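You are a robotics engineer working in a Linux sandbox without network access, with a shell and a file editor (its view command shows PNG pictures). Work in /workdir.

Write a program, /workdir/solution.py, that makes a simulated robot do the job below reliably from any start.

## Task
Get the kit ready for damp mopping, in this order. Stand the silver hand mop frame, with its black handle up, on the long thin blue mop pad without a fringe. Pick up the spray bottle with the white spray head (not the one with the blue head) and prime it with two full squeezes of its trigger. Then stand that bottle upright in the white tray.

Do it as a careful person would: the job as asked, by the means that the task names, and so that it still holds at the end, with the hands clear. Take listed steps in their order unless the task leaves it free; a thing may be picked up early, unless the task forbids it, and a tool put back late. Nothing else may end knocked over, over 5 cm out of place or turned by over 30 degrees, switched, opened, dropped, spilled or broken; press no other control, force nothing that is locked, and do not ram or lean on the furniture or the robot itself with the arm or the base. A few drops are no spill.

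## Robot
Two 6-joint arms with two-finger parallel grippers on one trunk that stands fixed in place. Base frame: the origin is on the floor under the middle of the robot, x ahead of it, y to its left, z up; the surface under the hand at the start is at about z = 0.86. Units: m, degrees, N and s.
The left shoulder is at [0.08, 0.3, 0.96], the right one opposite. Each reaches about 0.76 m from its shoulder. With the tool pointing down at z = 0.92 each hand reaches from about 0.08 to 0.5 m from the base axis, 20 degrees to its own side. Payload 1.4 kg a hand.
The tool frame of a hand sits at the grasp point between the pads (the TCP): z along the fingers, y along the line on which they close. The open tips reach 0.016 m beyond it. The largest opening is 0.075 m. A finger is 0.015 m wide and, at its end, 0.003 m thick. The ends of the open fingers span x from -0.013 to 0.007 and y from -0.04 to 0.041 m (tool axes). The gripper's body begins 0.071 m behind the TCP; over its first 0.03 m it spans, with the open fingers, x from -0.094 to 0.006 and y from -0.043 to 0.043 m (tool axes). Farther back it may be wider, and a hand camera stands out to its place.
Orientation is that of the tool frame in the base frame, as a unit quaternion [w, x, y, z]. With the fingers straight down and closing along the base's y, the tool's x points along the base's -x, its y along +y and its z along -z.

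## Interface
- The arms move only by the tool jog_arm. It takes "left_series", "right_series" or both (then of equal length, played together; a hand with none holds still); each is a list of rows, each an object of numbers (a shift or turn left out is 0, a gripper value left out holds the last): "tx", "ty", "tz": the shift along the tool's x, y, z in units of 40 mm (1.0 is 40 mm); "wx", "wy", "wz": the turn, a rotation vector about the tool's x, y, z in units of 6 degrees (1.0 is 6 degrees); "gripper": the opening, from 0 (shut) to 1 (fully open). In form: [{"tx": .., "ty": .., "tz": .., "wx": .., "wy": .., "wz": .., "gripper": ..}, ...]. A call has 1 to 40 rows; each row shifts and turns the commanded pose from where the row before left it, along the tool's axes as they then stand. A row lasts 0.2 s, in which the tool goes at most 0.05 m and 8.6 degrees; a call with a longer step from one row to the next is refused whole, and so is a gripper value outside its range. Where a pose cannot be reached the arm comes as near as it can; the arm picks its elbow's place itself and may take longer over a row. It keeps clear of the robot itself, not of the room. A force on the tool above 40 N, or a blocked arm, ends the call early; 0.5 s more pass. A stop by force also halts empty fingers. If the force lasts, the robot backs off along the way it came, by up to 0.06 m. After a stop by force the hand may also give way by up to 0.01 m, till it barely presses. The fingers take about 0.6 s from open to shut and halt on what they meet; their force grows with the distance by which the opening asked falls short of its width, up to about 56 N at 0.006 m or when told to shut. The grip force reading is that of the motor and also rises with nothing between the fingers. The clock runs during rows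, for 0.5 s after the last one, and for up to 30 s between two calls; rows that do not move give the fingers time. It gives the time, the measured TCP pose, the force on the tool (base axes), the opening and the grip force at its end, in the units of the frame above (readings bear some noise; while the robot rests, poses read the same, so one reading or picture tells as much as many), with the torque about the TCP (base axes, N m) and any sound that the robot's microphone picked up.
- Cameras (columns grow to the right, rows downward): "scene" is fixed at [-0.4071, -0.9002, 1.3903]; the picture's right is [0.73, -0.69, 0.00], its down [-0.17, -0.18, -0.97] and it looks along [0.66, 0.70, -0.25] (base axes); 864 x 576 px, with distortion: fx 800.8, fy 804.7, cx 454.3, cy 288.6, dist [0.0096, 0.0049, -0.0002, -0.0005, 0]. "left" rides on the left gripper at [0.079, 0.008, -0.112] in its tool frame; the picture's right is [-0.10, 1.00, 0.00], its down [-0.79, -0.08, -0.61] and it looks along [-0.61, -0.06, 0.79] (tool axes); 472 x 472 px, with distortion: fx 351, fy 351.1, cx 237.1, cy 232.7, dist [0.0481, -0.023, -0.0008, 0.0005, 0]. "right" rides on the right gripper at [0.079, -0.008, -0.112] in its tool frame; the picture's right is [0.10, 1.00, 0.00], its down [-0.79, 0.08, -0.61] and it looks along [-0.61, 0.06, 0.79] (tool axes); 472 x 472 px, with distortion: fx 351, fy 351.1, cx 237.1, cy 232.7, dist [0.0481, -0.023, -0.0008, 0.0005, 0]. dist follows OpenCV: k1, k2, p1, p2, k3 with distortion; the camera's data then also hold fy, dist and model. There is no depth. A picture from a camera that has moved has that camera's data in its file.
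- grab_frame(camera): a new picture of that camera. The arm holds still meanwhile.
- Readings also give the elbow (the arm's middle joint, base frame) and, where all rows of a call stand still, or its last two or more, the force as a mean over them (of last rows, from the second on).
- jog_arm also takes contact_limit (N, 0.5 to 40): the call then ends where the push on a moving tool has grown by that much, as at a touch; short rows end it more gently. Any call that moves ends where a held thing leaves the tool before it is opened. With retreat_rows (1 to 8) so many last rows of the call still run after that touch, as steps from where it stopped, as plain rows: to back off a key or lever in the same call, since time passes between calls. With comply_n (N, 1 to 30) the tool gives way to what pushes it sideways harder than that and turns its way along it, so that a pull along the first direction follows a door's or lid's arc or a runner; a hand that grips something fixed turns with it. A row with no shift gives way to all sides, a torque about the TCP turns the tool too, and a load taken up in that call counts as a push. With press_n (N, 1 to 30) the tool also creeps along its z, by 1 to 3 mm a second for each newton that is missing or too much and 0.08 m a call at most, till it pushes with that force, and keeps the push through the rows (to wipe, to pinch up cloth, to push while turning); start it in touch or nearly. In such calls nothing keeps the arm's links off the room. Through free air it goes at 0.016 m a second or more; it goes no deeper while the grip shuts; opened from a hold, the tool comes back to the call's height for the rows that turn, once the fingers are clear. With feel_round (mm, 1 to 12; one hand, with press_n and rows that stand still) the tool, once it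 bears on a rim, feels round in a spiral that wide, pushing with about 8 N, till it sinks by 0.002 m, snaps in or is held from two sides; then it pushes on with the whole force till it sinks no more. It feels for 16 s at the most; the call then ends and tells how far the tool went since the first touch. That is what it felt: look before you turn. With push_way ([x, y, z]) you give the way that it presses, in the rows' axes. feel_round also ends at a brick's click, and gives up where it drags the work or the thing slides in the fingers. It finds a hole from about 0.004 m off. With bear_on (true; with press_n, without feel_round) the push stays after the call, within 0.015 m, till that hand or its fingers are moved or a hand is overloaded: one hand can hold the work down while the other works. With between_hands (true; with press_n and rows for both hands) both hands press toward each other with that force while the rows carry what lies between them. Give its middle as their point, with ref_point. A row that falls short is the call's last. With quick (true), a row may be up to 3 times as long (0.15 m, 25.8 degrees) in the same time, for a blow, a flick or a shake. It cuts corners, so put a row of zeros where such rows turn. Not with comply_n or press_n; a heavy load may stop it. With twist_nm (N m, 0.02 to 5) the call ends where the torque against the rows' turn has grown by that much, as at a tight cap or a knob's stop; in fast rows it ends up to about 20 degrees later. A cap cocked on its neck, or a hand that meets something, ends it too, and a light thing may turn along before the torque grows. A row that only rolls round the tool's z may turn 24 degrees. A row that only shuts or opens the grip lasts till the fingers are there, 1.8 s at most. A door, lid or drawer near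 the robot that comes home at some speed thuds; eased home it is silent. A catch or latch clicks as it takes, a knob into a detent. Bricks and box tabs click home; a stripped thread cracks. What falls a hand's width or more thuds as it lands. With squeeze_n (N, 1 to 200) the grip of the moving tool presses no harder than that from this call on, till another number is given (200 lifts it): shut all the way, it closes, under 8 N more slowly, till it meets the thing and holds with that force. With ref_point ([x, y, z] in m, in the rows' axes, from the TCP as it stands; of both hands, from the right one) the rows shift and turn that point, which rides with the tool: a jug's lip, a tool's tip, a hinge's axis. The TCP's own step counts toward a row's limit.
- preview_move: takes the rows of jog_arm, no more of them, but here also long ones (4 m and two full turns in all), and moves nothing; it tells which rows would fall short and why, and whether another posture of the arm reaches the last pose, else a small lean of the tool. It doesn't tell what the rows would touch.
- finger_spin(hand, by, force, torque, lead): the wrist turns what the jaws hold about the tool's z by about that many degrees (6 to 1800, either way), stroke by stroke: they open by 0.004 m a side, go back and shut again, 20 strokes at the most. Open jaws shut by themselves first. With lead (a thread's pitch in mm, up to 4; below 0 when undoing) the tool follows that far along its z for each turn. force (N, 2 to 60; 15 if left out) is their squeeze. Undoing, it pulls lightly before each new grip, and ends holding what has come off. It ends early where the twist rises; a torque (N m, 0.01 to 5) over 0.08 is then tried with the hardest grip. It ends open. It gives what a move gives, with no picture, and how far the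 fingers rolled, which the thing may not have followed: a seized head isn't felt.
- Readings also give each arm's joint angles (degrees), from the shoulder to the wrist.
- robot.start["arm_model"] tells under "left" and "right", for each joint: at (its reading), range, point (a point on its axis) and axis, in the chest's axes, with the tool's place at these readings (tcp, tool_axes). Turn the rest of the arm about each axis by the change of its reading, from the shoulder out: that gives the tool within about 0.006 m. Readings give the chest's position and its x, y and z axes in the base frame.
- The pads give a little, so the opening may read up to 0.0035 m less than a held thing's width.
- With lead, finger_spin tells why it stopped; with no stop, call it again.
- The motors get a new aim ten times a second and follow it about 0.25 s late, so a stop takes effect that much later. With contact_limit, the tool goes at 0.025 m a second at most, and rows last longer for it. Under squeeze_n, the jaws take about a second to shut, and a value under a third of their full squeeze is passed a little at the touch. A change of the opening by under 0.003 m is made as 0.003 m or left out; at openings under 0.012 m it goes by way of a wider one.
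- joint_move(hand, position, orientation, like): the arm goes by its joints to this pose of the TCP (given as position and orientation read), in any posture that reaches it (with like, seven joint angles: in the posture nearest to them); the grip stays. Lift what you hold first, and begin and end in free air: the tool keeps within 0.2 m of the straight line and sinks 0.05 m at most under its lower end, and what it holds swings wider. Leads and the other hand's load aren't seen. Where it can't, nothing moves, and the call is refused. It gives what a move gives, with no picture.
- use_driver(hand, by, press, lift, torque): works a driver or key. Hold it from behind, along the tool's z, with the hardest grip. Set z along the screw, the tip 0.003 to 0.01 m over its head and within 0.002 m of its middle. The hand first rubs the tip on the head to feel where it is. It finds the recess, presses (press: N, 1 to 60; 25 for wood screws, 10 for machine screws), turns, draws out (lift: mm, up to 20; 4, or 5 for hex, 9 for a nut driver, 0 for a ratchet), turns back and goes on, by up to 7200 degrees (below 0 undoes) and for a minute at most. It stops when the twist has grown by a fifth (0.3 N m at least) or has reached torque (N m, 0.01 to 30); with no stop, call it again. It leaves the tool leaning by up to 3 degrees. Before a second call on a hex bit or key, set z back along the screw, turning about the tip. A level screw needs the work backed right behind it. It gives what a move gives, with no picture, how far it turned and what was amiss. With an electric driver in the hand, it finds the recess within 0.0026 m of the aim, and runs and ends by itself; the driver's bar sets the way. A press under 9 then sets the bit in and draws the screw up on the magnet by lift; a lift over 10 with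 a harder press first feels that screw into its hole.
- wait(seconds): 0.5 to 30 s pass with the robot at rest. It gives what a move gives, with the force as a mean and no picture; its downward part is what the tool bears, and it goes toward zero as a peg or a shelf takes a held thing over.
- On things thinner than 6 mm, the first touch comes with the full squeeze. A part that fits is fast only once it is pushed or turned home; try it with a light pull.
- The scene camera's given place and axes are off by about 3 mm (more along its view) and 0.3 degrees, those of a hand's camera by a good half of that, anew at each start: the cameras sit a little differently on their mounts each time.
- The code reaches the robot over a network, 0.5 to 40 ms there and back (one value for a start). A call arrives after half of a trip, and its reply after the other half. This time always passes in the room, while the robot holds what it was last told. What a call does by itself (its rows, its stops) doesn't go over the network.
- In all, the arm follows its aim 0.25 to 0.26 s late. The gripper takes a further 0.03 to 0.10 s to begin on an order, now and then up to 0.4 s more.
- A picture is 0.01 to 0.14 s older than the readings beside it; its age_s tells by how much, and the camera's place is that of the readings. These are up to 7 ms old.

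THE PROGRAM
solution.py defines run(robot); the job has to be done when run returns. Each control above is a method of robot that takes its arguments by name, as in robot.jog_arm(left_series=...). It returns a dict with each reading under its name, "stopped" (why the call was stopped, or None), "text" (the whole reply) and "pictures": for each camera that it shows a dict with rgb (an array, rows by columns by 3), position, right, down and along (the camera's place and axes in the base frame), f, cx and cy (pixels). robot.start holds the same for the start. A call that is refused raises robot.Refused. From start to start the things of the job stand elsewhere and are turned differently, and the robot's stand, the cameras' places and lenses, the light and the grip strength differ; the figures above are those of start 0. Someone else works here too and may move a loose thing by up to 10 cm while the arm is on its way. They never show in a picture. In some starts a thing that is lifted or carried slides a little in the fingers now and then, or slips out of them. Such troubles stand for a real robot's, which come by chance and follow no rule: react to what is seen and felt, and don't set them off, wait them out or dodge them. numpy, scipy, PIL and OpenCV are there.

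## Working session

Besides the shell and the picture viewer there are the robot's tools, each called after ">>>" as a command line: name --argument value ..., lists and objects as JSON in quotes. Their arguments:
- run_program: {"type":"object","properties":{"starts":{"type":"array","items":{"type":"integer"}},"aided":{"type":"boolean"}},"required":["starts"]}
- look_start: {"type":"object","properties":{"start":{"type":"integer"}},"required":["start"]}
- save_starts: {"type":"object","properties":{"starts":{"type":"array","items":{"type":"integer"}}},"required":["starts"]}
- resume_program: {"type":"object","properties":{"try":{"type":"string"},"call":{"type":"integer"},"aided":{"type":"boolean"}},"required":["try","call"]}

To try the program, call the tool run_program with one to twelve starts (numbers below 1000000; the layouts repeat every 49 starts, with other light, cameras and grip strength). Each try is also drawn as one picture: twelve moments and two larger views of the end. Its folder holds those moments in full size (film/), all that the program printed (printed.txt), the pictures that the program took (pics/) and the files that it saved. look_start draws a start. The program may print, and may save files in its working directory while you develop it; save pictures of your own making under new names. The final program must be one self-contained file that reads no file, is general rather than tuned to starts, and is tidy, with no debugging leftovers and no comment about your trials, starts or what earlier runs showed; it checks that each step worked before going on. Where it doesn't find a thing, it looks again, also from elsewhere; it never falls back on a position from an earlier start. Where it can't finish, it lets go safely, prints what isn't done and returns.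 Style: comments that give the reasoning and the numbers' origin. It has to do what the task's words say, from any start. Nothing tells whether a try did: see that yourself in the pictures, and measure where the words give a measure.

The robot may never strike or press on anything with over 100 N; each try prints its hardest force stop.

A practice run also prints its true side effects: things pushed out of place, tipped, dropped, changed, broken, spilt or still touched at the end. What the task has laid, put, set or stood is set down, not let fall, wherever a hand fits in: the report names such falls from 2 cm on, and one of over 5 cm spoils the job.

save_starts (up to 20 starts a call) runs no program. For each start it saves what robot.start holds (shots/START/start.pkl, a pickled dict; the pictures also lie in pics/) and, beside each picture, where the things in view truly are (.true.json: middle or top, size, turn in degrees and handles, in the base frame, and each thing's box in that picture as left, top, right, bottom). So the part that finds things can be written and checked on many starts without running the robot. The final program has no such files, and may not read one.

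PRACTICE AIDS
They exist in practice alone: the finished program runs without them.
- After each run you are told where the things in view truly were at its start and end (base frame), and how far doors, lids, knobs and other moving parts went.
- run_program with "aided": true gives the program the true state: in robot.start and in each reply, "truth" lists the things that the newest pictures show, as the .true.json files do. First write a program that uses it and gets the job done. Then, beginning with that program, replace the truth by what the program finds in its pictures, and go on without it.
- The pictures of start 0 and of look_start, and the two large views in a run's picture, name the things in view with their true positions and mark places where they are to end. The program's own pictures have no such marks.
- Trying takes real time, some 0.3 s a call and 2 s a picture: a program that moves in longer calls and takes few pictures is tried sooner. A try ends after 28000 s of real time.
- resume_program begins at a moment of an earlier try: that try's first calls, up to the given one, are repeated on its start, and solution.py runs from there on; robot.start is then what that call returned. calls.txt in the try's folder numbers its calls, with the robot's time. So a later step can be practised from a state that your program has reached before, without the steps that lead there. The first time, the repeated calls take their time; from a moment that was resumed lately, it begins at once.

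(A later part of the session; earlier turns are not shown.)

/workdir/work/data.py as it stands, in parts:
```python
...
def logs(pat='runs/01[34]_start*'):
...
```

View /workdir/work/m1.png

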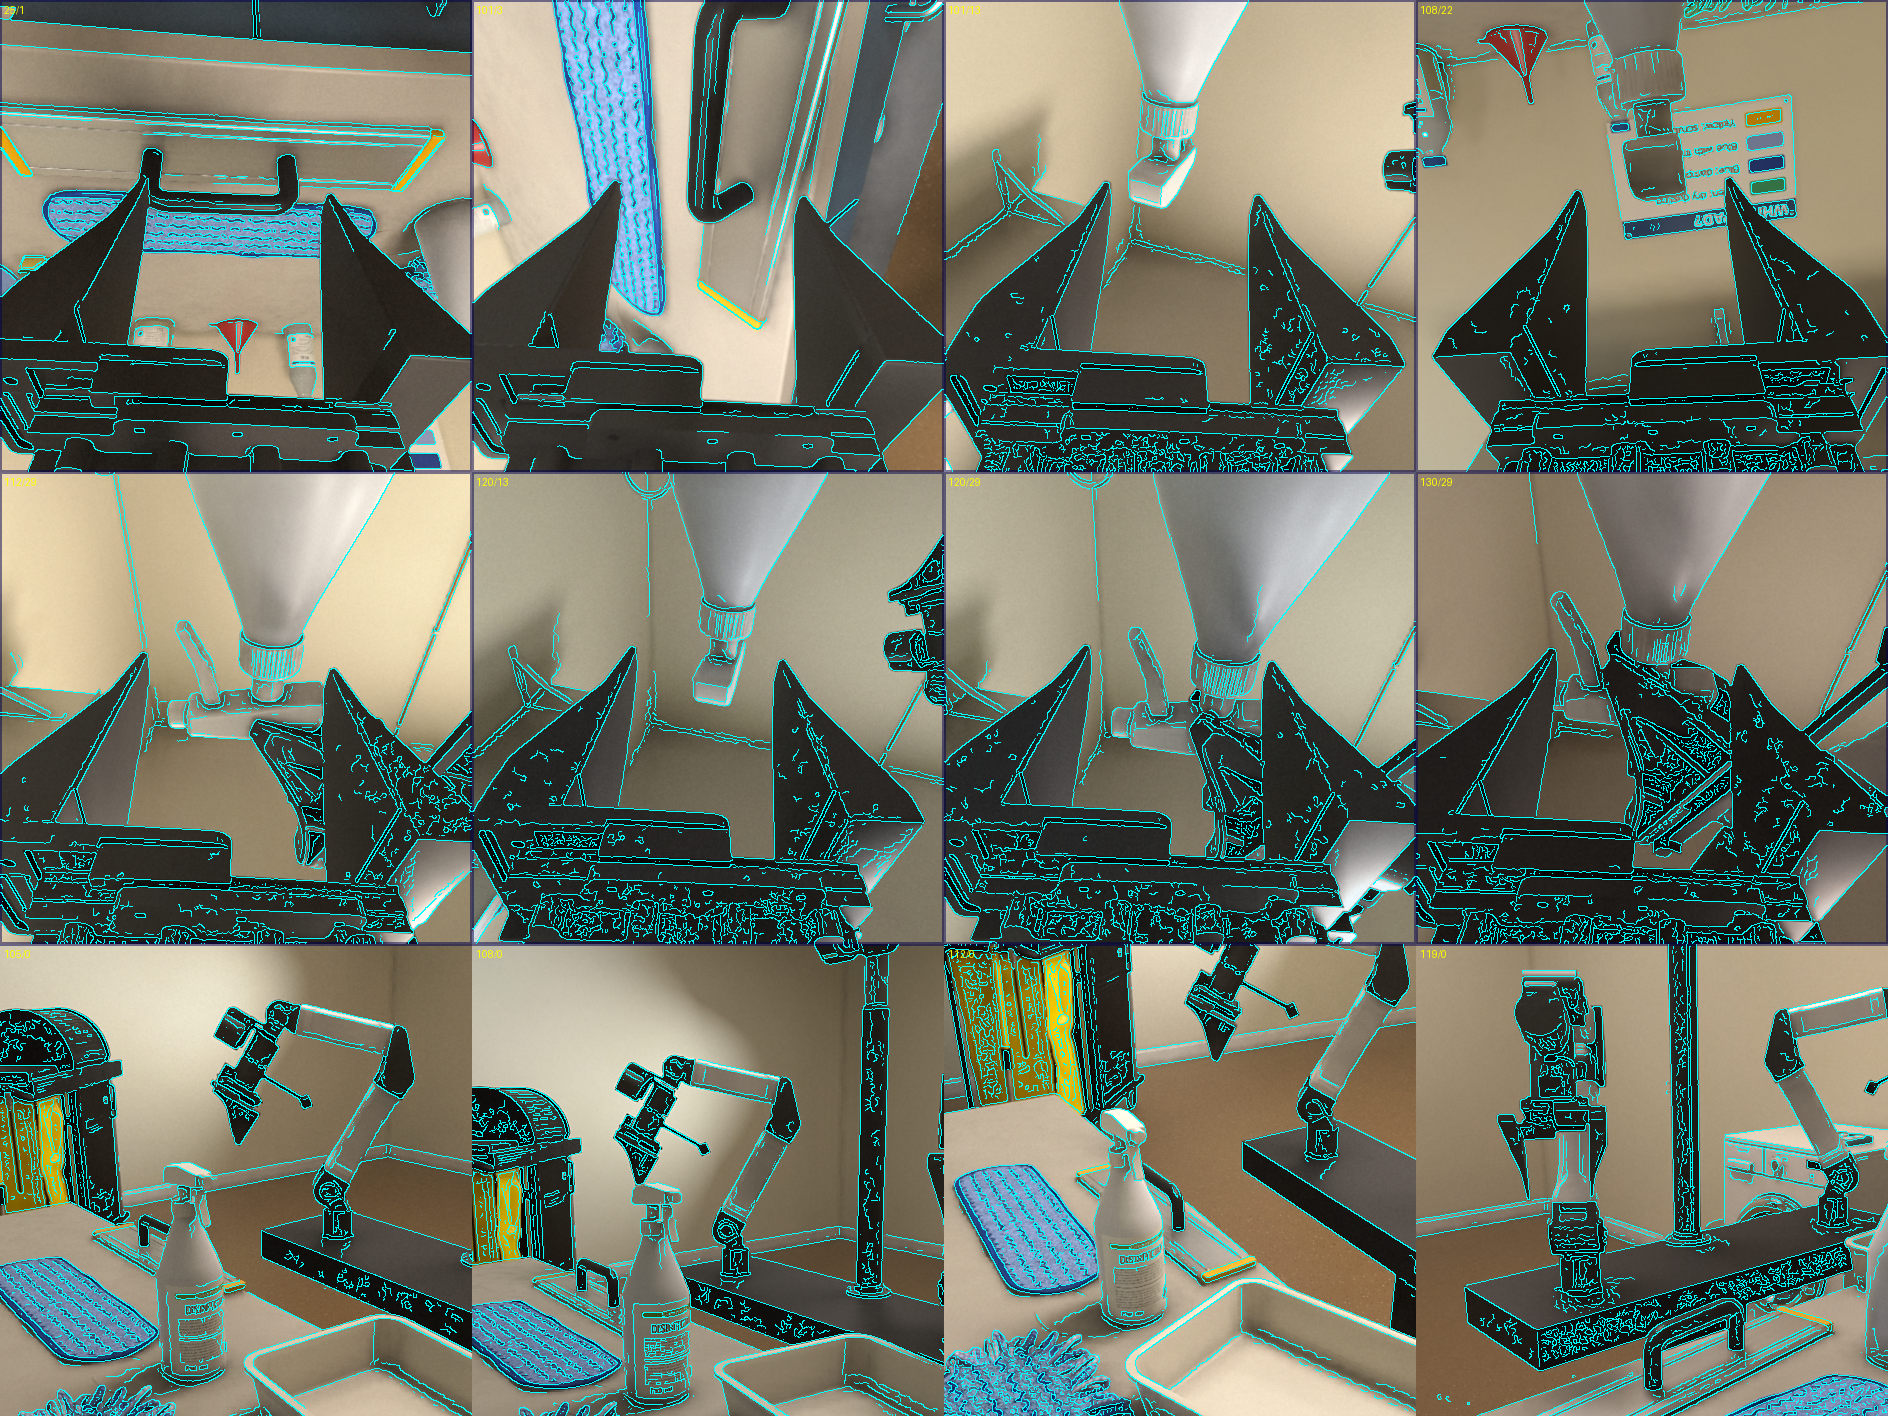

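```bash
cd /workdir; ls; ls work work/src runs; cat work/src/00_head.py work/src/10_geom.py
```

```text
pics
runs
shots
solution.py
start0
work
runs:
004_start0
005_start25
006_start25
007_start25
008_start25
009_start25
010_start25
011_start25
012_start25
013_start25
014_start101
014_start102
014_start105
014_start108
014_start112
014_start119
014_start120
014_start126
014_start130
014_start138
014_start143
014_start98
015_start119
015_start143

work:
__pycache__
arm.py
build.py
cam.py
core.py
data.py
dev.py
kin.py
logmont.py
m1.png
m2.png
mont.py
probe1.py
src
viz.py

work/src:
00_head.py
10_geom.py
20_shapes.py
30_vision.py
"""Stand the mop frame on its pad, prime the spray bottle and stand it in the tray."""
import itertools
import math

import cv2
import numpy as np
from scipy.spatial import ConvexHull
from scipy.spatial.transform import Rotation

COUNTER = 0.86


class Trouble(Exception):
    """A step did not go as planned; the job looks afresh and tries again."""


# ---------------------------------------------------------------------------
# Poses are 4 x 4 matrices in the base frame; angles are in degrees.
# ---------------------------------------------------------------------------

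def shift(x=0.0, y=0.0, z=0.0):
    pose = np.eye(4)
    pose[:3, 3] = x, y, z
    return pose


def turn(axis, angle):
    i, j = {"x": (1, 2), "y": (2, 0), "z": (0, 1)}[axis]
    pose = np.eye(4)
    pose[i, i] = pose[j, j] = math.cos(math.radians(angle))
    pose[j, i] = math.sin(math.radians(angle))
    pose[i, j] = -pose[j, i]
    return pose


def screw(step):
    """The pose of a shift and a rotation vector (radians), six numbers in all."""
    pose = shift(*step[:3])
    pose[:3, :3] = Rotation.from_rotvec(step[3:]).as_matrix()
    return pose


def unscrew(pose):
    return np.r_[pose[:3, 3], Rotation.from_matrix(pose[:3, :3]).as_rotvec()]


def between(a, b):
    """Pose b as seen from pose a."""
    return np.linalg.inv(a) @ b


def apart(a, b):
    """The distance and the angle between two poses."""
    step = unscrew(between(a, b))
    return np.linalg.norm(step[:3]), math.degrees(np.linalg.norm(step[3:]))


def place(pose, points):
    return np.asarray(points) @ pose[:3, :3].T + pose[:3, 3]


def standing(x, y, heading, z=COUNTER):
    return shift(x, y, z) @ turn("z", heading)


def heading_of(pose):
    return math.degrees(math.atan2(pose[1, 0], pose[0, 0]))


def lean_of(pose):
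    return math.degrees(math.acos(min(1.0, pose[2, 2])))


def aimed(heading, pitch, roll=0.0):
    """A tool that points along the heading and by pitch below the level.

    Without roll the fingers close sideways and the camera hangs below them.
    """
    return turn("z", heading) @ turn("y", 90 + pitch) @ turn("z", roll)


def back(distance):
    return shift(z=-distance)


# ---------------------------------------------------------------------------
# The arms. Lengths and ranges are those of robot.start["arm_model"], with the
# joints in the order base, shoulder, elbow, wrist pitch, wrist yaw, roll.
# ---------------------------------------------------------------------------

BASE = {"left": np.array([0.06, 0.3, 0.96]), "right": np.array([0.06, -0.3, 0.96])}
SHOULDER, UPPER_ARM, FOREARM, WRIST = 0.02, 0.264, 0.2522, 0.074
CRANK = 13.77  # the elbow's reading when the arm is stretched straight
HAND = np.array([0.0445, 0.0, 0.166])  # from the wrist's yaw joint to the TCP, tool axes
LOWEST = np.array([-140, -88, 2, -88, -88, -118])
HIGHEST = np.array([140, 118, 175, 88, 88, 118])
STIFFNESS = np.array([80, 80, 80, 10, 10, 10])  # N m per radian, measured by the sag under a load


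def pose_of(side, joints):
    base, shoulder, elbow, pitch, yaw, roll = joints
    slopes = np.radians([shoulder, shoulder + elbow - CRANK, shoulder + elbow + pitch])
    links = np.array([UPPER_ARM, FOREARM, WRIST])
    return (shift(*BASE[side]) @ turn("z", base)
            @ shift(SHOULDER + links @ np.sin(slopes), 0, links @ np.cos(slopes))
            @ turn("y", shoulder + elbow + pitch - 90) @ aimed(yaw, 0, roll) @ shift(*HAND))


def joints_of(side, pose):
    """The joint angles for a pose, elbow up; None where the arm is too short."""
    x, y, z = pose[:3, 3] - pose[:3, :3] @ HAND - BASE[side]
    base = math.degrees(math.atan2(y, x))
    wrist = turn("z", -base) @ pose @ turn("y", -90)
    slope = math.atan2(-wrist[2, 0], wrist[0, 0])
    yaw = math.asin(np.clip(wrist[1, 0], -1, 1))
    roll = math.atan2(-wrist[1, 2], wrist[1, 1])
    out = math.hypot(x, y) - SHOULDER - WRIST * math.cos(slope)
    up = z + WRIST * math.sin(slope)
    cosine = (out ** 2 + up ** 2 - UPPER_ARM ** 2 - FOREARM ** 2) / (2 * UPPER_ARM * FOREARM)
    if abs(cosine) > 1:
        return None
    bend = math.acos(cosine)
    shoulder = math.atan2(out, up) - math.atan2(FOREARM * math.sin(bend), UPPER_ARM + FOREARM * cosine)
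    shoulder, elbow, slope, yaw, roll = np.degrees([shoulder, bend, slope, yaw, roll]) + [0, CRANK, 0, 0, 0]
    return np.array([base, shoulder, elbow, slope + 90 - shoulder - elbow, yaw, roll])


def leeway(side, *poses):
    """Degrees left to the nearest joint limit in the worst of the poses; negative if out of reach.

    The elbow's bend counts a third, since it runs out fast near full stretch.
    """
    least = 90.0
    for pose in poses:
        joints = joints_of(side, pose)
        if joints is None:
            return -90.0
        least = min(least, *(joints - LOWEST), *(HIGHEST - joints), (joints[2] - CRANK) / 3)
    return least


def against_sag(side, pose, load):
    """The pose to command so that the soft joints sag into the given one under a load (N)."""
    joints = joints_of(side, pose)
    if not load or joints is None:
        return pose
    levers = np.array([pose_of(side, joints + nudge)[2, 3] - pose_of(side, joints - nudge)[2, 3]
                       for nudge in np.eye(6) / 2]) / math.radians(1)
    return pose_of(side, joints + np.degrees(load * levers / STIFFNESS))


def drawn_in(side, pose, distance=0.1):
    """The pose pulled level toward the arm's base, from where the arm can swing freely."""
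    out = (pose[:3, 3] - pose[:3, :3] @ HAND - BASE[side])[:2]
    return shift(*(-distance * out / np.linalg.norm(out))) @ pose


class Arm:
    """One arm. It keeps track of the commanded pose, from which the rows of jog_arm count."""

    def __init__(self, robot, side):
        self.robot, self.side = robot, side
        self.reply = robot.start
        self.queue = []
        self.forget()

    def forget(self):
        """Start afresh from the measured pose, as the robot does after a stop."""
        self.command = self.goal = self.pose
        self.load = 0.0
        self.trim = np.zeros(3)

    @property
    def pose(self):
        w, x, y, z = self.reply[self.side + "_orientation"]
        return screw(np.r_[self.reply[self.side + "_position"], Rotation.from_quat([x, y, z, w]).as_rotvec()])

    @property
    def gap(self):
        return self.reply[self.side + "_finger_gap"]

    def plan(self, goal=None, load=None, swing=False, step=0.03, trim=None):
        """Add a leg that starts and ends gently: straight, or with swing evenly in the joints.

        The load is the weight that the hand bears at the leg's end, step the longest row.
        """
        start, side = self.goal, self.side
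        goal = start if goal is None else goal
        load = self.load if load is None else load
        if trim is None:
            trim = np.zeros(3) if swing else self.trim
        if leeway(side, goal) < 0:
            raise Trouble(f"the {side} hand cannot reach {goal[:3, 3].round(2)}")
        first, last = joints_of(side, start), joints_of(side, goal)
        way = unscrew(between(start, goal))

        def command(part):
            pose = pose_of(side, first + part * (last - first)) if swing else start @ screw(part * way)
            pose = against_sag(side, pose, self.load + part * (load - self.load))
            return shift(*(self.trim + part * (trim - self.trim))) @ pose

        for count in itertools.count(1):
            parts = np.arange(count + 1) / count
            poses = [command(part) for part in parts ** 2 * (3 - 2 * parts)]
            steps = np.array([apart(a, b) for a, b in zip(poses, poses[1:])])
            if (steps < [step, 7.5]).all():  # a row may turn 8.6 degrees
                break
            if count > 80:
                raise Trouble(f"the {side} arm has no smooth way to {goal[:3, 3].round(2)}")
        self.queue += poses[1:]
        self.goal, self.load, self.trim = goal, load, trim
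        return self

    def play(self, grip=None, **options):
        """Run the planned legs; a stop of any kind is trouble."""
        queue, self.queue = self.queue, []
        for first in range(0, len(queue), 40):
            rows = []
            for pose in queue[first:first + 40]:
                step = unscrew(between(self.command, pose))
                row = dict(zip(("tx", "ty", "tz", "wx", "wy", "wz"),
                               map(float, np.r_[step[:3] / 0.04, np.degrees(step[3:]) / 6])))
                rows.append(row if grip is None else {**row, "gripper": grip})
                self.command = pose
            self.reply = self.robot.jog_arm(**{self.side + "_series": rows}, **options)
            if self.reply["stopped"] or "out of reach" in self.reply["text"]:
                self.forget()
                raise Trouble(self.reply["stopped"] or f"the {self.side} arm fell short")

    def move(self, goal=None, grip=None, **how):
        self.plan(goal, **how).play(grip)

    def settle(self, within=0.0015):
        """Friction leaves the tool some millimetres off its goal: lead the command by the miss."""
        for _ in range(3):
            miss = self.goal[:3, 3] - self.pose[:3, 3]
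            if np.linalg.norm(miss) < within:
                break
            self.move(trim=np.clip(self.trim + 0.8 * miss, -0.02, 0.02))

    def fingers(self, opening, **options):
        """Set the opening (0 to 1) and give the fingers a second to get there."""
        self.queue += [self.command] * 5
        self.play(opening, **options)
```

```bash
cd /workdir; cat work/src/20_shapes.py work/src/30_vision.py; cat work/build.py work/data.py work/viz.py
```

```text
# ---------------------------------------------------------------------------
# The things' shapes, as convex parts, with sizes measured in calibrated pictures.
# Each has its origin under its middle, z up, and x along its length or nozzle.
# ---------------------------------------------------------------------------

class Part:
    """A convex part. Its outline is tested at so many points against edges of its tone."""

    def __init__(self, corners, samples=0, tone="any"):
        self.corners, self.samples, self.tone = np.array(corners, float), samples, tone
        hull = ConvexHull(self.corners)
        self.planes = hull.equations
        face, corner = np.nonzero(hull.neighbors > np.arange(len(self.planes))[:, None])
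        self.sides = face, hull.neighbors[face, corner]
        self.ends = [self.corners[hull.simplices[face, (corner + k) % 3]] for k in (1, 2)]

    def rim(self, eye):
        """Points spread over the outline seen from the eye, and the outline's direction at each."""
        facing = self.planes[:, :3] @ eye + self.planes[:, 3] > 0
        left, right = facing[self.sides[0]], facing[self.sides[1]]
        start, end = (ends[left != right] for ends in self.ends)
        if not len(start):
            return np.zeros((0, 3)), np.zeros((0, 3))
        across = np.cross(start - eye, end - eye)
        # All edges run the same way round, so that inside and outside can be told apart.
        sense = np.sign(across @ (self.corners.mean(0) - eye))[:, None]
        lengths = np.linalg.norm(across, axis=1) / np.linalg.norm(start + end - 2 * eye, axis=1)
        at = np.interp((np.arange(self.samples) + 0.5) / self.samples,
                       np.r_[0, lengths.cumsum() / lengths.sum()], np.arange(len(start) + 1))
        edge = at.astype(int)
        return start[edge] + (at - edge)[:, None] * (end - start)[edge], (sense * (end - start))[edge]

    def hides(self, eye, points):
        """Which points lie in or behind the part."""
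        height = self.planes[:, :3] @ eye + self.planes[:, 3] + 0.0003
        rate = (points - eye) @ self.planes[:, :3].T
        cut = -height / np.where(rate == 0, 1e-12, rate)
        return np.where(rate < 0, cut, 0).max(1) < np.where(rate >= 0, cut, 1).min(1).clip(None, 1)


def lathe(*rings):
    """The corners of a round body about z, from (radius, height) pairs."""
    angles = np.radians(np.arange(0, 360, 15))
    return [(r * math.cos(a), r * math.sin(a), h) for r, h in rings for a in angles]


def prism(half_width, *profile):
    """The corners of a flat body, from the (x, z) pairs of its side view."""
    return [(x, y, z) for x, z in profile for y in (-half_width, half_width)]


def rounded(half_length, half_width, radius, *heights):
    """The corners of an oblong with rounded corners, at each of the heights."""
    angles = np.radians(np.arange(0, 91, 15))
    return [(i * (half_length - radius + radius * math.cos(a)), j * (half_width - radius + radius * math.sin(a)), h)
            for h in heights for i in (-1, 1) for j in (-1, 1) for a in angles]


def tube(radius, *path):
    """The corners of a round bar through the (x, z) points."""
    ball = lathe(*((radius * math.cos(a), radius * math.sin(a)) for a in np.radians(np.arange(-75, 76, 30))))
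    return [np.add(corner, (x, 0, z)) for x, z in path for corner in ball]


BOTTLE = [
    Part(lathe((0.039, 0), (0.0425, 0.006), (0.0425, 0.128), (0.037, 0.15), (0.017, 0.2), (0.0135, 0.212)), 110),
    Part(lathe((0.0165, 0.212), (0.0165, 0.231)), 36),
    Part(lathe((0.009, 0.231), (0.009, 0.25)), 14),
    Part(prism(0.0125, (-0.035, 0.247), (-0.035, 0.268), (0, 0.279), (0.045, 0.271), (0.045, 0.253), (0.01, 0.247)), 50),
    Part(place(shift(z=0.262) @ turn("y", 90), lathe((0.008, 0.045), (0.008, 0.057))), 10),
    Part(prism(0.0065, (0.028, 0.252), (0.036, 0.252), (0.039, 0.23), (0.032, 0.229)), 12),
    Part(prism(0.0065, (0.039, 0.23), (0.032, 0.229), (0.042, 0.206), (0.047, 0.208)), 16),
]
FRAME = [
    Part(prism(0.042, (-0.208, 0), (-0.208, 0.01), (0.208, 0.01), (0.208, 0)), 40),
    Part(tube(0.011, (-0.05, 0.074), (0.05, 0.074)), 50, "dark"),
] + [part for end in (-1, 1) for part in (
    Part(prism(0.044, *((end * x, z) for x in (0.208, 0.22) for z in (0, 0.012))), 30, "yellow"),
    Part(tube(0.011, (end * 0.05, 0.074), (end * 0.065, 0.06)), 12, "dark"),
    Part(place(shift(end * 0.065), lathe((0.011, 0.01), (0.011, 0.06))), 24, "dark"),
)]
PAD = [Part(rounded(0.215, 0.068, 0.05, 0.001, 0.008), 160, "blue")]
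TRAY = [
    Part(rounded(0.18, 0.115, 0.03, 0.066, 0.07), 100),
    Part(rounded(0.172, 0.107, 0.024, 0.0701, 0.0703), 60),
    Part(rounded(0.172, 0.107, 0.024, 0.066) + rounded(0.16, 0.095, 0.024, 0), 60),
]


# ---------------------------------------------------------------------------
# Seeing: a thing's pose is the one at which its outline lies best on the picture's edges.
# ---------------------------------------------------------------------------

BINS = 12  # edge directions told apart in half a turn


class View:
    """A picture, with its camera and with the distances to its edges."""

    def __init__(self, picture):
        self.picture = picture
        self.eye = np.array(picture["position"])
        self.axes = np.array([picture["right"], picture["down"], picture["along"]])
        self.shade = np.log(cv2.GaussianBlur(picture["rgb"].astype(np.float32), (0, 0), 1.0) + 10)
        self.open = np.zeros(self.shade.shape[:2], np.uint8)
        self.open[2:-2, 2:-2] = 1
        self.maps = {}

    def pixels(self, points):
        """Column and row of points in the base frame; far outside for those behind the lens."""
        camera = self.picture
        x, y, z = np.moveaxis((points - self.eye) @ self.axes.T, -1, 0)
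        z = np.maximum(z, 1e-3)
        x, y = x / z, y / z
        k1, k2, p1, p2, k3 = camera["dist"]
        square = np.minimum(x * x + y * y, 1.5)
        gain = 1 + square * (k1 + square * (k2 + square * k3))
        x, y = x.clip(-9, 9), y.clip(-9, 9)
        return np.stack([camera["f"] * (x * gain + 2 * p1 * x * y + p2 * (square + 2 * x * x)) + camera["cx"],
                         camera["fy"] * (y * gain + 2 * p2 * x * y + p1 * (square + 2 * y * y)) + camera["cy"]], -1)

    def cover(self, points):
        """Take the convex body with these corners out of the picture."""
        cv2.fillConvexPoly(self.open, cv2.convexHull(self.pixels(points).astype(np.int32)), 0)

    def slopes(self, tone):
        """The picture's gradient for a tone, scaled so that 1 is just an edge.

        Logarithms and their differences make the light's strength and cast drop out.
        """
        red, green, blue = np.moveaxis(self.shade, -1, 0)
        light = (red + green + blue) / 3
        if tone == "any":
            layers = [light, cv2.GaussianBlur(blue - red, (0, 0), 0.8)]
        else:
            layers = [{"dark": -light, "blue": (blue - red).clip(0, 0.3),
                       "yellow": (np.minimum(red, green + 0.25) - blue).clip(0.6, 1.2)}[tone]]
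        slopes = np.array([[cv2.Sobel(layer, cv2.CV_32F, *way) / 8 for way in ((1, 0), (0, 1))] for layer in layers])
        if tone != "any":
            return slopes[0] / 0.05
        sizes = np.hypot(slopes[:, 0], slopes[:, 1])
        grain = np.maximum(3.5 * np.median(sizes, axis=(1, 2)), 0.006)[:, None, None]
        return np.where(sizes[0] / grain[0] > sizes[1] / grain[1], slopes[0] / grain[0], slopes[1] / grain[1])

    def distances(self, tone):
        """For each edge direction, the distance from every pixel to the nearest such edge."""
        if tone not in self.maps:
            dx, dy = self.slopes(tone)
            edges = cv2.Canny(*((100 * d).clip(-3e4, 3e4).astype(np.int16) for d in (dx, dy)), 80, 140, L2gradient=True)
            count = BINS if tone == "any" else 2 * BINS  # a tone has an inside and an outside
            way = np.arctan2(dy, dx) * BINS / np.pi
            maps = []
            for k in range(count):
                near = np.abs((way - k + count / 2) % count - count / 2) < 1.1
                maps.append(cv2.distanceTransform(np.uint8(~(near & (edges > 0))), cv2.DIST_L2, 5))
            self.maps[tone] = np.array(maps)
        return self.maps[tone]


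class Outline:
    """The points of a shape's outline that a view shows when the shape is near this pose."""

    def __init__(self, view, shape, pose):
        self.view = view
        eye = place(np.linalg.inv(pose), view.eye)
        rims = [part.rim(eye) for part in shape]
        points, ways = (np.concatenate(both) for both in zip(*rims))
        owner = np.repeat(np.arange(len(shape)), [len(rim[0]) for rim in rims])
        shown = np.ones(len(points), bool)
        for k, part in enumerate(shape):
            shown &= (owner == k) | ~part.hides(eye, points)
        self.points, ways, owner = points[shown], ways[shown], owner[shown]
        way = view.pixels(place(pose, self.points + 0.01 * ways)) - view.pixels(place(pose, self.points))
        self.inward = np.rint(np.arctan2(way[:, 0], -way[:, 1]) * BINS / np.pi).astype(int)
        self.tones = np.array([shape[k].tone for k in owner])

    def gaps(self, poses):
        """For each pose and point: the pixels to a fitting edge, and whether the point is in sight."""
        view = self.view
        pixels = view.pixels(self.points @ poses[:, :3, :3].transpose(0, 2, 1) + poses[:, None, :3, 3])
        height, width = view.open.shape
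        column, row = np.moveaxis(np.rint(pixels).clip(0, [width - 1, height - 1]).astype(int), -1, 0)
        gaps = np.zeros(row.shape, np.float32)
        for tone in set(self.tones):
            maps, own = view.distances(tone), self.tones == tone
            gaps[:, own] = maps[self.inward[own] % len(maps), row[:, own], column[:, own]]
        return gaps, view.open[row, column]

    def match(self, poses, blur):
        """The share of the points in sight that lie on edges; few points in sight count for less."""
        gaps, seen = self.gaps(poses)
        return (seen / (1 + (gaps / blur) ** 2)).sum(1) / (seen.sum(1) + 0.1 * len(self.points) + 1)


def screws(steps):
    poses = np.tile(np.eye(4), (len(steps), 1, 1))
    poses[:, :3, 3] = steps[:, :3]
    poses[:, :3, :3] = Rotation.from_rotvec(steps[:, 3:]).as_matrix()
    return poses


def polish(view, shape, poses_of, start, spread, random):
    """Climb to the best match near the start by sampling ever more closely round the best samples.

    The unknowns are in units of their expected size, and straying costs a little.
    """
    mean, cover = start, np.diag(spread ** 2)
    for blur in np.geomspace(5, 1.5, 14):
        outline = Outline(view, shape, poses_of(mean[None])[0])
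        samples = random.multivariate_normal(mean, cover, 400)
        worth = outline.match(poses_of(samples), blur) - 0.004 * (samples ** 2).sum(1)
        best = samples[np.argsort(-worth)[:40]]
        cover = 0.25 * cover + 0.75 * (best - mean).T @ (best - mean) / len(best)
        mean = best.mean(0)
    pose = poses_of(mean[None])
    return outline.match(pose, 1.5)[0], pose[0], mean


import glob
def build(out):
    open(out,'w').write(''.join(open(f).read() for f in sorted(glob.glob('/workdir/work/src/*.py'))).rstrip('\n')+'\n')
if __name__=='__main__':
    import sys
    build('/workdir/work/core.py')
    if len(sys.argv)>1: build(sys.argv[1])
import pickle,glob
def logs(pat='runs/01[34]_start*'):
    for r in sorted(glob.glob('/workdir/'+pat)):
        try: log=pickle.load(open(r+'/log.pkl','rb'))
        except Exception: continue
        name=r.split('start')[-1]; stage='frame'
        for k,e in enumerate(log):
            if e['tag'].startswith('bottle_'):
                stage='head' if e['cam']=='left' else ('pinch' if stage in('head','pinch') else 'collar')
                e['tag']=stage+e['tag'][6:]
            e['id']='%s/%d'%(name,k); yield e
import sys; sys.path.insert(0,'/workdir/work')
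import core, numpy as np, cv2
from logmont import sheet
def overlay(view,shape,pose,zoom=2,crop=True,dense=1,edges=None,pad=25,img=None):
    rgb=view.picture['rgb'].copy() if img is None else img
    rgb[view.open==0]=rgb[view.open==0]//2+np.array([0,0,40],np.uint8)
    if edges: 
        for t in edges: rgb[view.distances(t).min(0)==0]=(0,255,255)
    im=cv2.resize(rgb,None,fx=zoom,fy=zoom,interpolation=cv2.INTER_CUBIC)
    if pose is None: return im
    for p in shape: p.samples*=dense
    o=core.Outline(view,shape,pose)
    for p in shape: p.samples//=dense
    uv=view.pixels(core.place(pose,o.points)); g,s=o.gaps(pose[None])
    for (u,v),gg,ss in zip(uv,g[0],s[0]):
        if ss: cv2.circle(im,(int((u+.5)*zoom*16-8),int((v+.5)*zoom*16-8)),16 if zoom>1.4 else 12,(0,255,0) if gg<1.6 else (255,0,0),-1,cv2.LINE_AA,4)
    if crop and s[0].any():
        q=uv[s[0]>0]; a=np.maximum((q.min(0)-pad)*zoom,0).astype(int); b=((q.max(0)+pad)*zoom).astype(int); im=im[a[1]:b[1],a[0]:b[0]]
    return np.ascontiguousarray(im)
```

```bash
cd /workdir; cat work/probe1.py; cat work/logmont.py; cat solution.py
```

```text
import sys; sys.path.insert(0,'/workdir/work')
from core import *
import pickle
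np.set_printoptions(precision=3,suppress=True,linewidth=170)
NAMES={'frame':'hand mop frame','pad':'damp mop pad','bottle':'disinfectant spray bottle','tray':'soaking tray'}
def true_pose(T,name):
    t=T[NAMES[name]]; c=np.array(t['centre'])
    if name=='pad':
        k=np.array(t['own_corners']); e=[k[1]-k[0],k[2]-k[1]]; d=max(e,key=np.linalg.norm)
        return standing(*k.mean(0)[:2],np.degrees(np.arctan2(d[1],d[0]))%180)
    if name=='bottle':
        if 'trigger' not in T or T['trigger'].get('n',0)<t.get('n',0): return standing(c[0],c[1],t['yaw']+180,c[2]-.115)
        if T['trigger'].get('n',0)>t.get('n',0):
            tr=T['trigger']; v=np.array(tr['axis']); return shift(*tr['pivot'])@turn('z',np.degrees(np.arctan2(v[1],v[0]))-90)@shift(-.03,0,-.257)
        tr=T['trigger']; v=np.array(tr['axis']); v/=np.linalg.norm(v); w=np.array(tr['pivot'])-c; w-=v*(w@v); w/=np.linalg.norm(w)
        a=np.arctan2(.030,.142); z=np.cos(a)*w-np.sin(a)*np.cross(v,w); u=np.cross(v,z)
        P=np.eye(4); P[:3,:3]=np.c_[u,v,z]; P[:3,3]=c-.115*z; return P
    return standing(c[0],c[1],t['yaw']%180,c[2]-(.0425 if name=='frame' else .035))
def collar(d): return shift(z=.2215)@aimed(-d,0)@back(.005)
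def head(p): return shift(z=.264)@aimed(0,p)
def clear_of(pose,half,xy):
    p=np.abs(place(np.linalg.inv(pose),[*xy,COUNTER])[:2])-half
    return np.linalg.norm(np.maximum(p,0))
def hold_leeway(B,p): return leeway('left',B@head(p),B@head(p)@back(.08),shift(z=.03)@B@head(p))
def plan_turn(B,tray,pad,xmin):
    spots=[(x,y) for x in np.arange(xmin,.57,.02) for y in np.arange(-.15,.2,.02)
           if min(clear_of(tray,(.18,.115),(x,y)),clear_of(pad,(.225,.07),(x,y)))>.043+.025]
    best=None
    picks={d:leeway('right',B@collar(d),B@collar(d)@back(.09)) for d in range(-30,61,5)}
    for (x,y),a in itertools.product(spots,range(-20,61,5)):
        there=standing(x,y,a); hl=max(min(hold_leeway(there,p),12)+p/10 for p in(10,25))
        for d,m in picks.items():
            if m<4: continue
            m2=leeway('right',there@collar(d),there@collar(d)@back(.07))
            if m2<4: continue
            v=hl+.5*min(m,m2,12)-.1*abs(d)-.05*a-15*np.hypot(x-B[0,3],y-B[1,3])
            if best is None or v>best[0]: best=(v,d,there,hl,m,m2)
    return best
PARK={'left':shift(.22,.42,1.07)@aimed(30,60),'right':shift(.22,-.42,1.07)@aimed(-30,60)}
class Job:
    def __init__(s,robot):
        s.robot=robot; s.L=Arm(robot,'left'); s.R=Arm(robot,'right'); s.T={t['name']:t for t in robot.start['truth']}; s.log=[]; s.last={}; s.n=0
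    def pic(s,c,tag):
        x=s.robot.grab_frame(camera=c)
        s.n+=1
        for t in x['truth']: s.T[t['name']]=dict(t,n=s.n)
        a={'left':s.L,'right':s.R}.get(c)
        s.log.append(dict(cam=c,tag=tag,pic=x['pictures'][c],T=dict(s.T),seen=[t['name'] for t in x['truth']],L=s.L.pose,R=s.R.pose,gap=(s.L.gap,s.R.gap)))
        for n in NAMES:
            if NAMES[n] in s.T:
                P=true_pose(s.T,n)
                if n not in s.last or apart(P,s.last[n])[0]>.004 or apart(P,s.last[n])[1]>3:
                    if n in s.last: print('   ',tag,n,P[:3,3],'hd %.0f lean %.0f'%(heading_of(P),lean_of(P)))
                    s.last[n]=P
    def see(s,c,name,tag):
        s.pic(c,tag); return true_pose(s.T,name)
    def say(s,a,tag):
        d=unscrew(between(a.pose,a.goal)); print(a.side[0],a.reply['t'],tag,'miss',np.round((a.pose-a.goal)[:3,3]*1000,1),'lead %.0f'%(1000*apart(a.pose,a.command)[0]),'gap',a.gap,a.reply[a.side+'_grip_force'],[l for l in a.reply['text'].split('\n') if 'heard' in l] or '')
    def approach(s,a,name,X,grip,offs,opening):
        a.plan(drawn_in(a.side,X@grip@back(offs[0]),.08),swing=True).play(opening)
        X=s.see(a.side,name,name+'_far')
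        for o in offs:
            a.move(X@grip@back(o),step=.02)
            if o<.06: a.settle()
            X=s.see(a.side,name,'%s_%d'%(name,o*1000))
        return X
    def leave(s,a,d):
        a.plan(a.goal@back(d),step=.015).plan(drawn_in(a.side,a.goal,.08)).play()
    def start(s):
        for a in(s.L,s.R):
            p=a.pose; h=math.degrees(math.atan2(*(p[:2,3]-BASE[a.side][:2])[::-1]))
            if p[2,3]<.95: a.plan(shift(z=.03)@p).plan(shift(*p[:2,3],1.02)@aimed(h,65))
            a.move(PARK[a.side],swing=True)
        s.pic('scene','parked')
    def frame(s):
        R=s.R; pad=true_pose(s.T,'pad')
        R.move(shift(.28,pad[1,3],1.05)@aimed(0,70),swing=True)
        F=s.see('right','frame','survey'); B=true_pose(s.T,'bottle'); s.x0=F[0,3]
        for p in(50,45,40,35,30):
            grip=shift(z=.073)@aimed(-90,p,-90)
            if leeway('right',shift(z=.05)@pad@grip)>5: break
        F=s.approach(R,'frame',F,grip,(.1,.04,0),1.)
        R.fingers(0.); s.say(R,'frame grip')
        R.move(shift(z=.04)@R.goal,load=4.7,step=.02); s.say(R,'lifted')
        s.pic('right','frame_lifted'); pad=s.see('scene','pad','frame_lifted')
        to=shift(z=.01)@pad@grip; y=min(pad[1,3],B[1,3]-.31)
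        R.plan(shift(R.goal[0,3]-to[0,3],y-to[1,3],.035)@to,step=.02).plan(shift(0,y-to[1,3],.035)@to,step=.02).play(); R.settle(.003); s.say(R,'over')
        s.pic('right','frame_over'); pad=s.see('scene','pad','frame_over'); to=shift(z=.008)@pad@grip
        R.plan(to,step=.01).plan(load=0,step=.015).play(); R.fingers(1.); s.say(R,'down')
        R.move(R.goal@back(.1),step=.02); s.pic('right','frame_done')
        R.plan(drawn_in('right',R.goal,.08)).plan(PARK['right'],swing=True).play()
        s.pic('scene','frame_done')
    def turn_bottle(s):
        R=s.R; B=true_pose(s.T,'bottle')
        v,d,there,hl,m,m2=plan_turn(B,true_pose(s.T,'tray'),true_pose(s.T,'pad'),max(.44,min(getattr(s,'x0',.45),.48)))
        print('turn',d,there[:2,3],'%.0f'%heading_of(there),'%.0f %.0f %.0f'%(hl,m,m2))
        B=s.approach(R,'bottle',B,collar(d),(.09,.04,0),.8)
        R.fingers(0.); s.say(R,'collar'); s.pic('right','collar_shut')
        to=there@collar(d)
        R.plan(shift(z=.03)@R.goal,load=7.7,step=.025).plan(shift(z=.025)@to,step=.025).plan(shift(z=-.002)@to,step=.012).plan(load=0,step=.02).play()
        s.say(R,'turned'); s.pic('scene','turned')
        R.fingers(.8); R.move(R.goal@back(.07),step=.015); s.pic('right','collar_left')
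        R.plan(drawn_in('right',R.goal,.1)).plan(PARK['right'],swing=True).play()
        s.pic('scene','turn_done')
    def hold(s):
        L=s.L; B=true_pose(s.T,'bottle')
        p=s.p=max((10,15,20,25),key=lambda p:min(hold_leeway(B,p),8)+p/100); print('pitch',p,hold_leeway(B,p))
        B=s.approach(L,'bottle',B,head(p),(.08,.04,0),.8)
        L.fingers(0.); s.say(L,'head'); s.pic('left','head_shut')
        L.plan(shift(z=.03)@L.goal,load=7.7,step=.02).plan(standing(.44,.06,-8,COUNTER+.09)@head(p),step=.02).play(); s.say(L,'up')
        s.pic('left','head_up'); s.pic('scene','head_up')
    def prime(s):
        R=s.R; pinch=shift(.013,0,.2215)@aimed(90,0)@back(.004)
        B=s.approach(R,'bottle',true_pose(s.T,'bottle'),pinch,(.09,.04,0),1.)
        for i in range(2):
            R.fingers(0.); s.say(R,'squeeze'); s.pic('right','squeezed'); print('   trig',s.T['trigger']['now']); s.pic('scene','squeezed')
            R.fingers(1.); s.say(R,'let go'); s.pic('right','released'); print('   trig',s.T['trigger']['now'])
        s.leave(R,.08)
        R.move(shift(.27,-.08,1.13)@aimed(55,50),swing=True); s.pic('right','tray_survey')
    def stand(s):
        L=s.L; tray=s.see('scene','tray','primed')
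        best=None
        for a in range(-45,46,15):
            for dx in(0,-.02):
              for dy in(0,-.04,-.08):
                to=standing(tray[0,3]+dx,tray[1,3]+dy,a,COUNTER+.007)@head(s.p); hi=shift(z=.09)@to
                v=min(leeway('left',to,hi,to@back(.08)),12)-max(0,1000*apart(hi,against_sag('left',hi,7.7))[0]-55)+20*dy+50*dx-abs(a+10)*.01
                if best is None or v>best[0]: best=(v,to,hi)
        v,to,hi=best; print('tray',v,to[:3,3],heading_of(to@np.linalg.inv(head(s.p))))
        L.plan(shift(z=hi[2,3]-L.goal[2,3])@L.goal,step=.02).plan(hi,step=.02).play(); s.say(L,'over tray')
        s.pic('scene','over_tray'); s.pic('right','over_tray')
        L.plan(shift(z=-.002)@to,step=.015).plan(load=0,step=.02).play(); s.say(L,'in tray')
        L.fingers(.8); L.move(L.goal@back(.08),step=.015); s.pic('left','stood')
        L.plan(drawn_in('left',L.goal,.06)).plan(PARK['left'],swing=True).play()
        s.pic('scene','end'); s.pic('right','end')
def run(robot,steps=('start','frame','turn_bottle','hold','prime','stand')):
    j=Job(robot)
    try:
        for st in steps: getattr(j,st)()
    except Trouble as e: print('TROUBLE',e,[l for a in (j.L,j.R) for l in a.reply['text'].split('\n') if not l.startswith(('left_','right_','chest','t:'))],j.R.reply['right_joint angles'],j.R.pose[:3,3]); j.pic('scene','trouble')
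    finally: pickle.dump(j.log,open('log.pkl','wb'))
import sys,pickle
from PIL import Image, ImageDraw
def sheet(items,out,cols,size):
    rows=(len(items)+cols-1)//cols; M=Image.new('RGB',(size[0]*cols,size[1]*rows))
    for k,(im,lab) in enumerate(items):
        i=Image.fromarray(im); i.thumbnail(size,Image.LANCZOS) if max(i.width/size[0],i.height/size[1])>1 else None
        ImageDraw.Draw(i).text((4,4),lab,fill=(255,255,0)); M.paste(i,((k%cols)*size[0],(k//cols)*size[1]))
    M.save(out)
if __name__=='__main__':
    log=pickle.load(open(sys.argv[1]+'/log.pkl','rb')); sel=sys.argv[4:]
    items=[(e['pic']['rgb'],'%d %s %s'%(k,e['cam'],e['tag'])) for k,e in enumerate(log) if (str(k) in sel) or ('hand' in sel and e['cam']!='scene') or ('scene' in sel and e['cam']=='scene')]
    w=int(sys.argv[3]); sheet(items,'/workdir/work/m1.png',int(sys.argv[2]),(w,w*2//3 if all('scene' in l for _,l in items) else w))
import sys; sys.path.insert(0,'/workdir/work')
import probe1, contextlib
def run(robot):
    with open('dev.txt','w') as f, contextlib.redirect_stdout(f): probe1.run(robot)
```

```bash
cd /workdir; python3 - <<'E'
import sys; sys.path.insert(0,'work')
import data, collections
c=collections.Counter()
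for e in data.logs(): c[(e['cam'],e['tag'])]+=1
print(c)
E
python3 work/logmont.py runs/013_start25 7 280 hand
```

```text
Counter({('right', 'squeezed'): 16, ('scene', 'squeezed'): 16, ('right', 'released'): 15, ('scene', 'parked'): 13, ('right', 'survey'): 13, ('right', 'frame_far'): 13, ('right', 'frame_100'): 13, ('right', 'frame_40'): 13, ('right', 'frame_0'): 13, ('right', 'frame_lifted'): 12, ('scene', 'frame_lifted'): 12, ('right', 'frame_over'): 10, ('scene', 'frame_over'): 10, ('right', 'frame_done'): 9, ('scene', 'frame_done'): 9, ('right', 'collar_far'): 9, ('right', 'collar_90'): 9, ('right', 'collar_40'): 9, ('right', 'collar_0'): 9, ('right', 'collar_shut'): 9, ('scene', 'turned'): 9, ('right', 'collar_left'): 8, ('scene', 'turn_done'): 8, ('left', 'head_far'): 8, ('left', 'head_80'): 8, ('left', 'head_40'): 8, ('left', 'head_0'): 8, ('left', 'head_shut'): 8, ('left', 'head_up'): 8, ('scene', 'head_up'): 8, ('right', 'pinch_far'): 8, ('right', 'pinch_90'): 8, ('right', 'pinch_40'): 8, ('right', 'pinch_0'): 8, ('right', 'tray_survey'): 7, ('scene', 'primed'): 7, ('scene', 'over_tray'): 7, ('right', 'over_tray'): 7, ('left', 'stood'): 7, ('scene', 'end'): 7, ('right', 'end'): 7, ('scene', 'trouble'): 6})
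```

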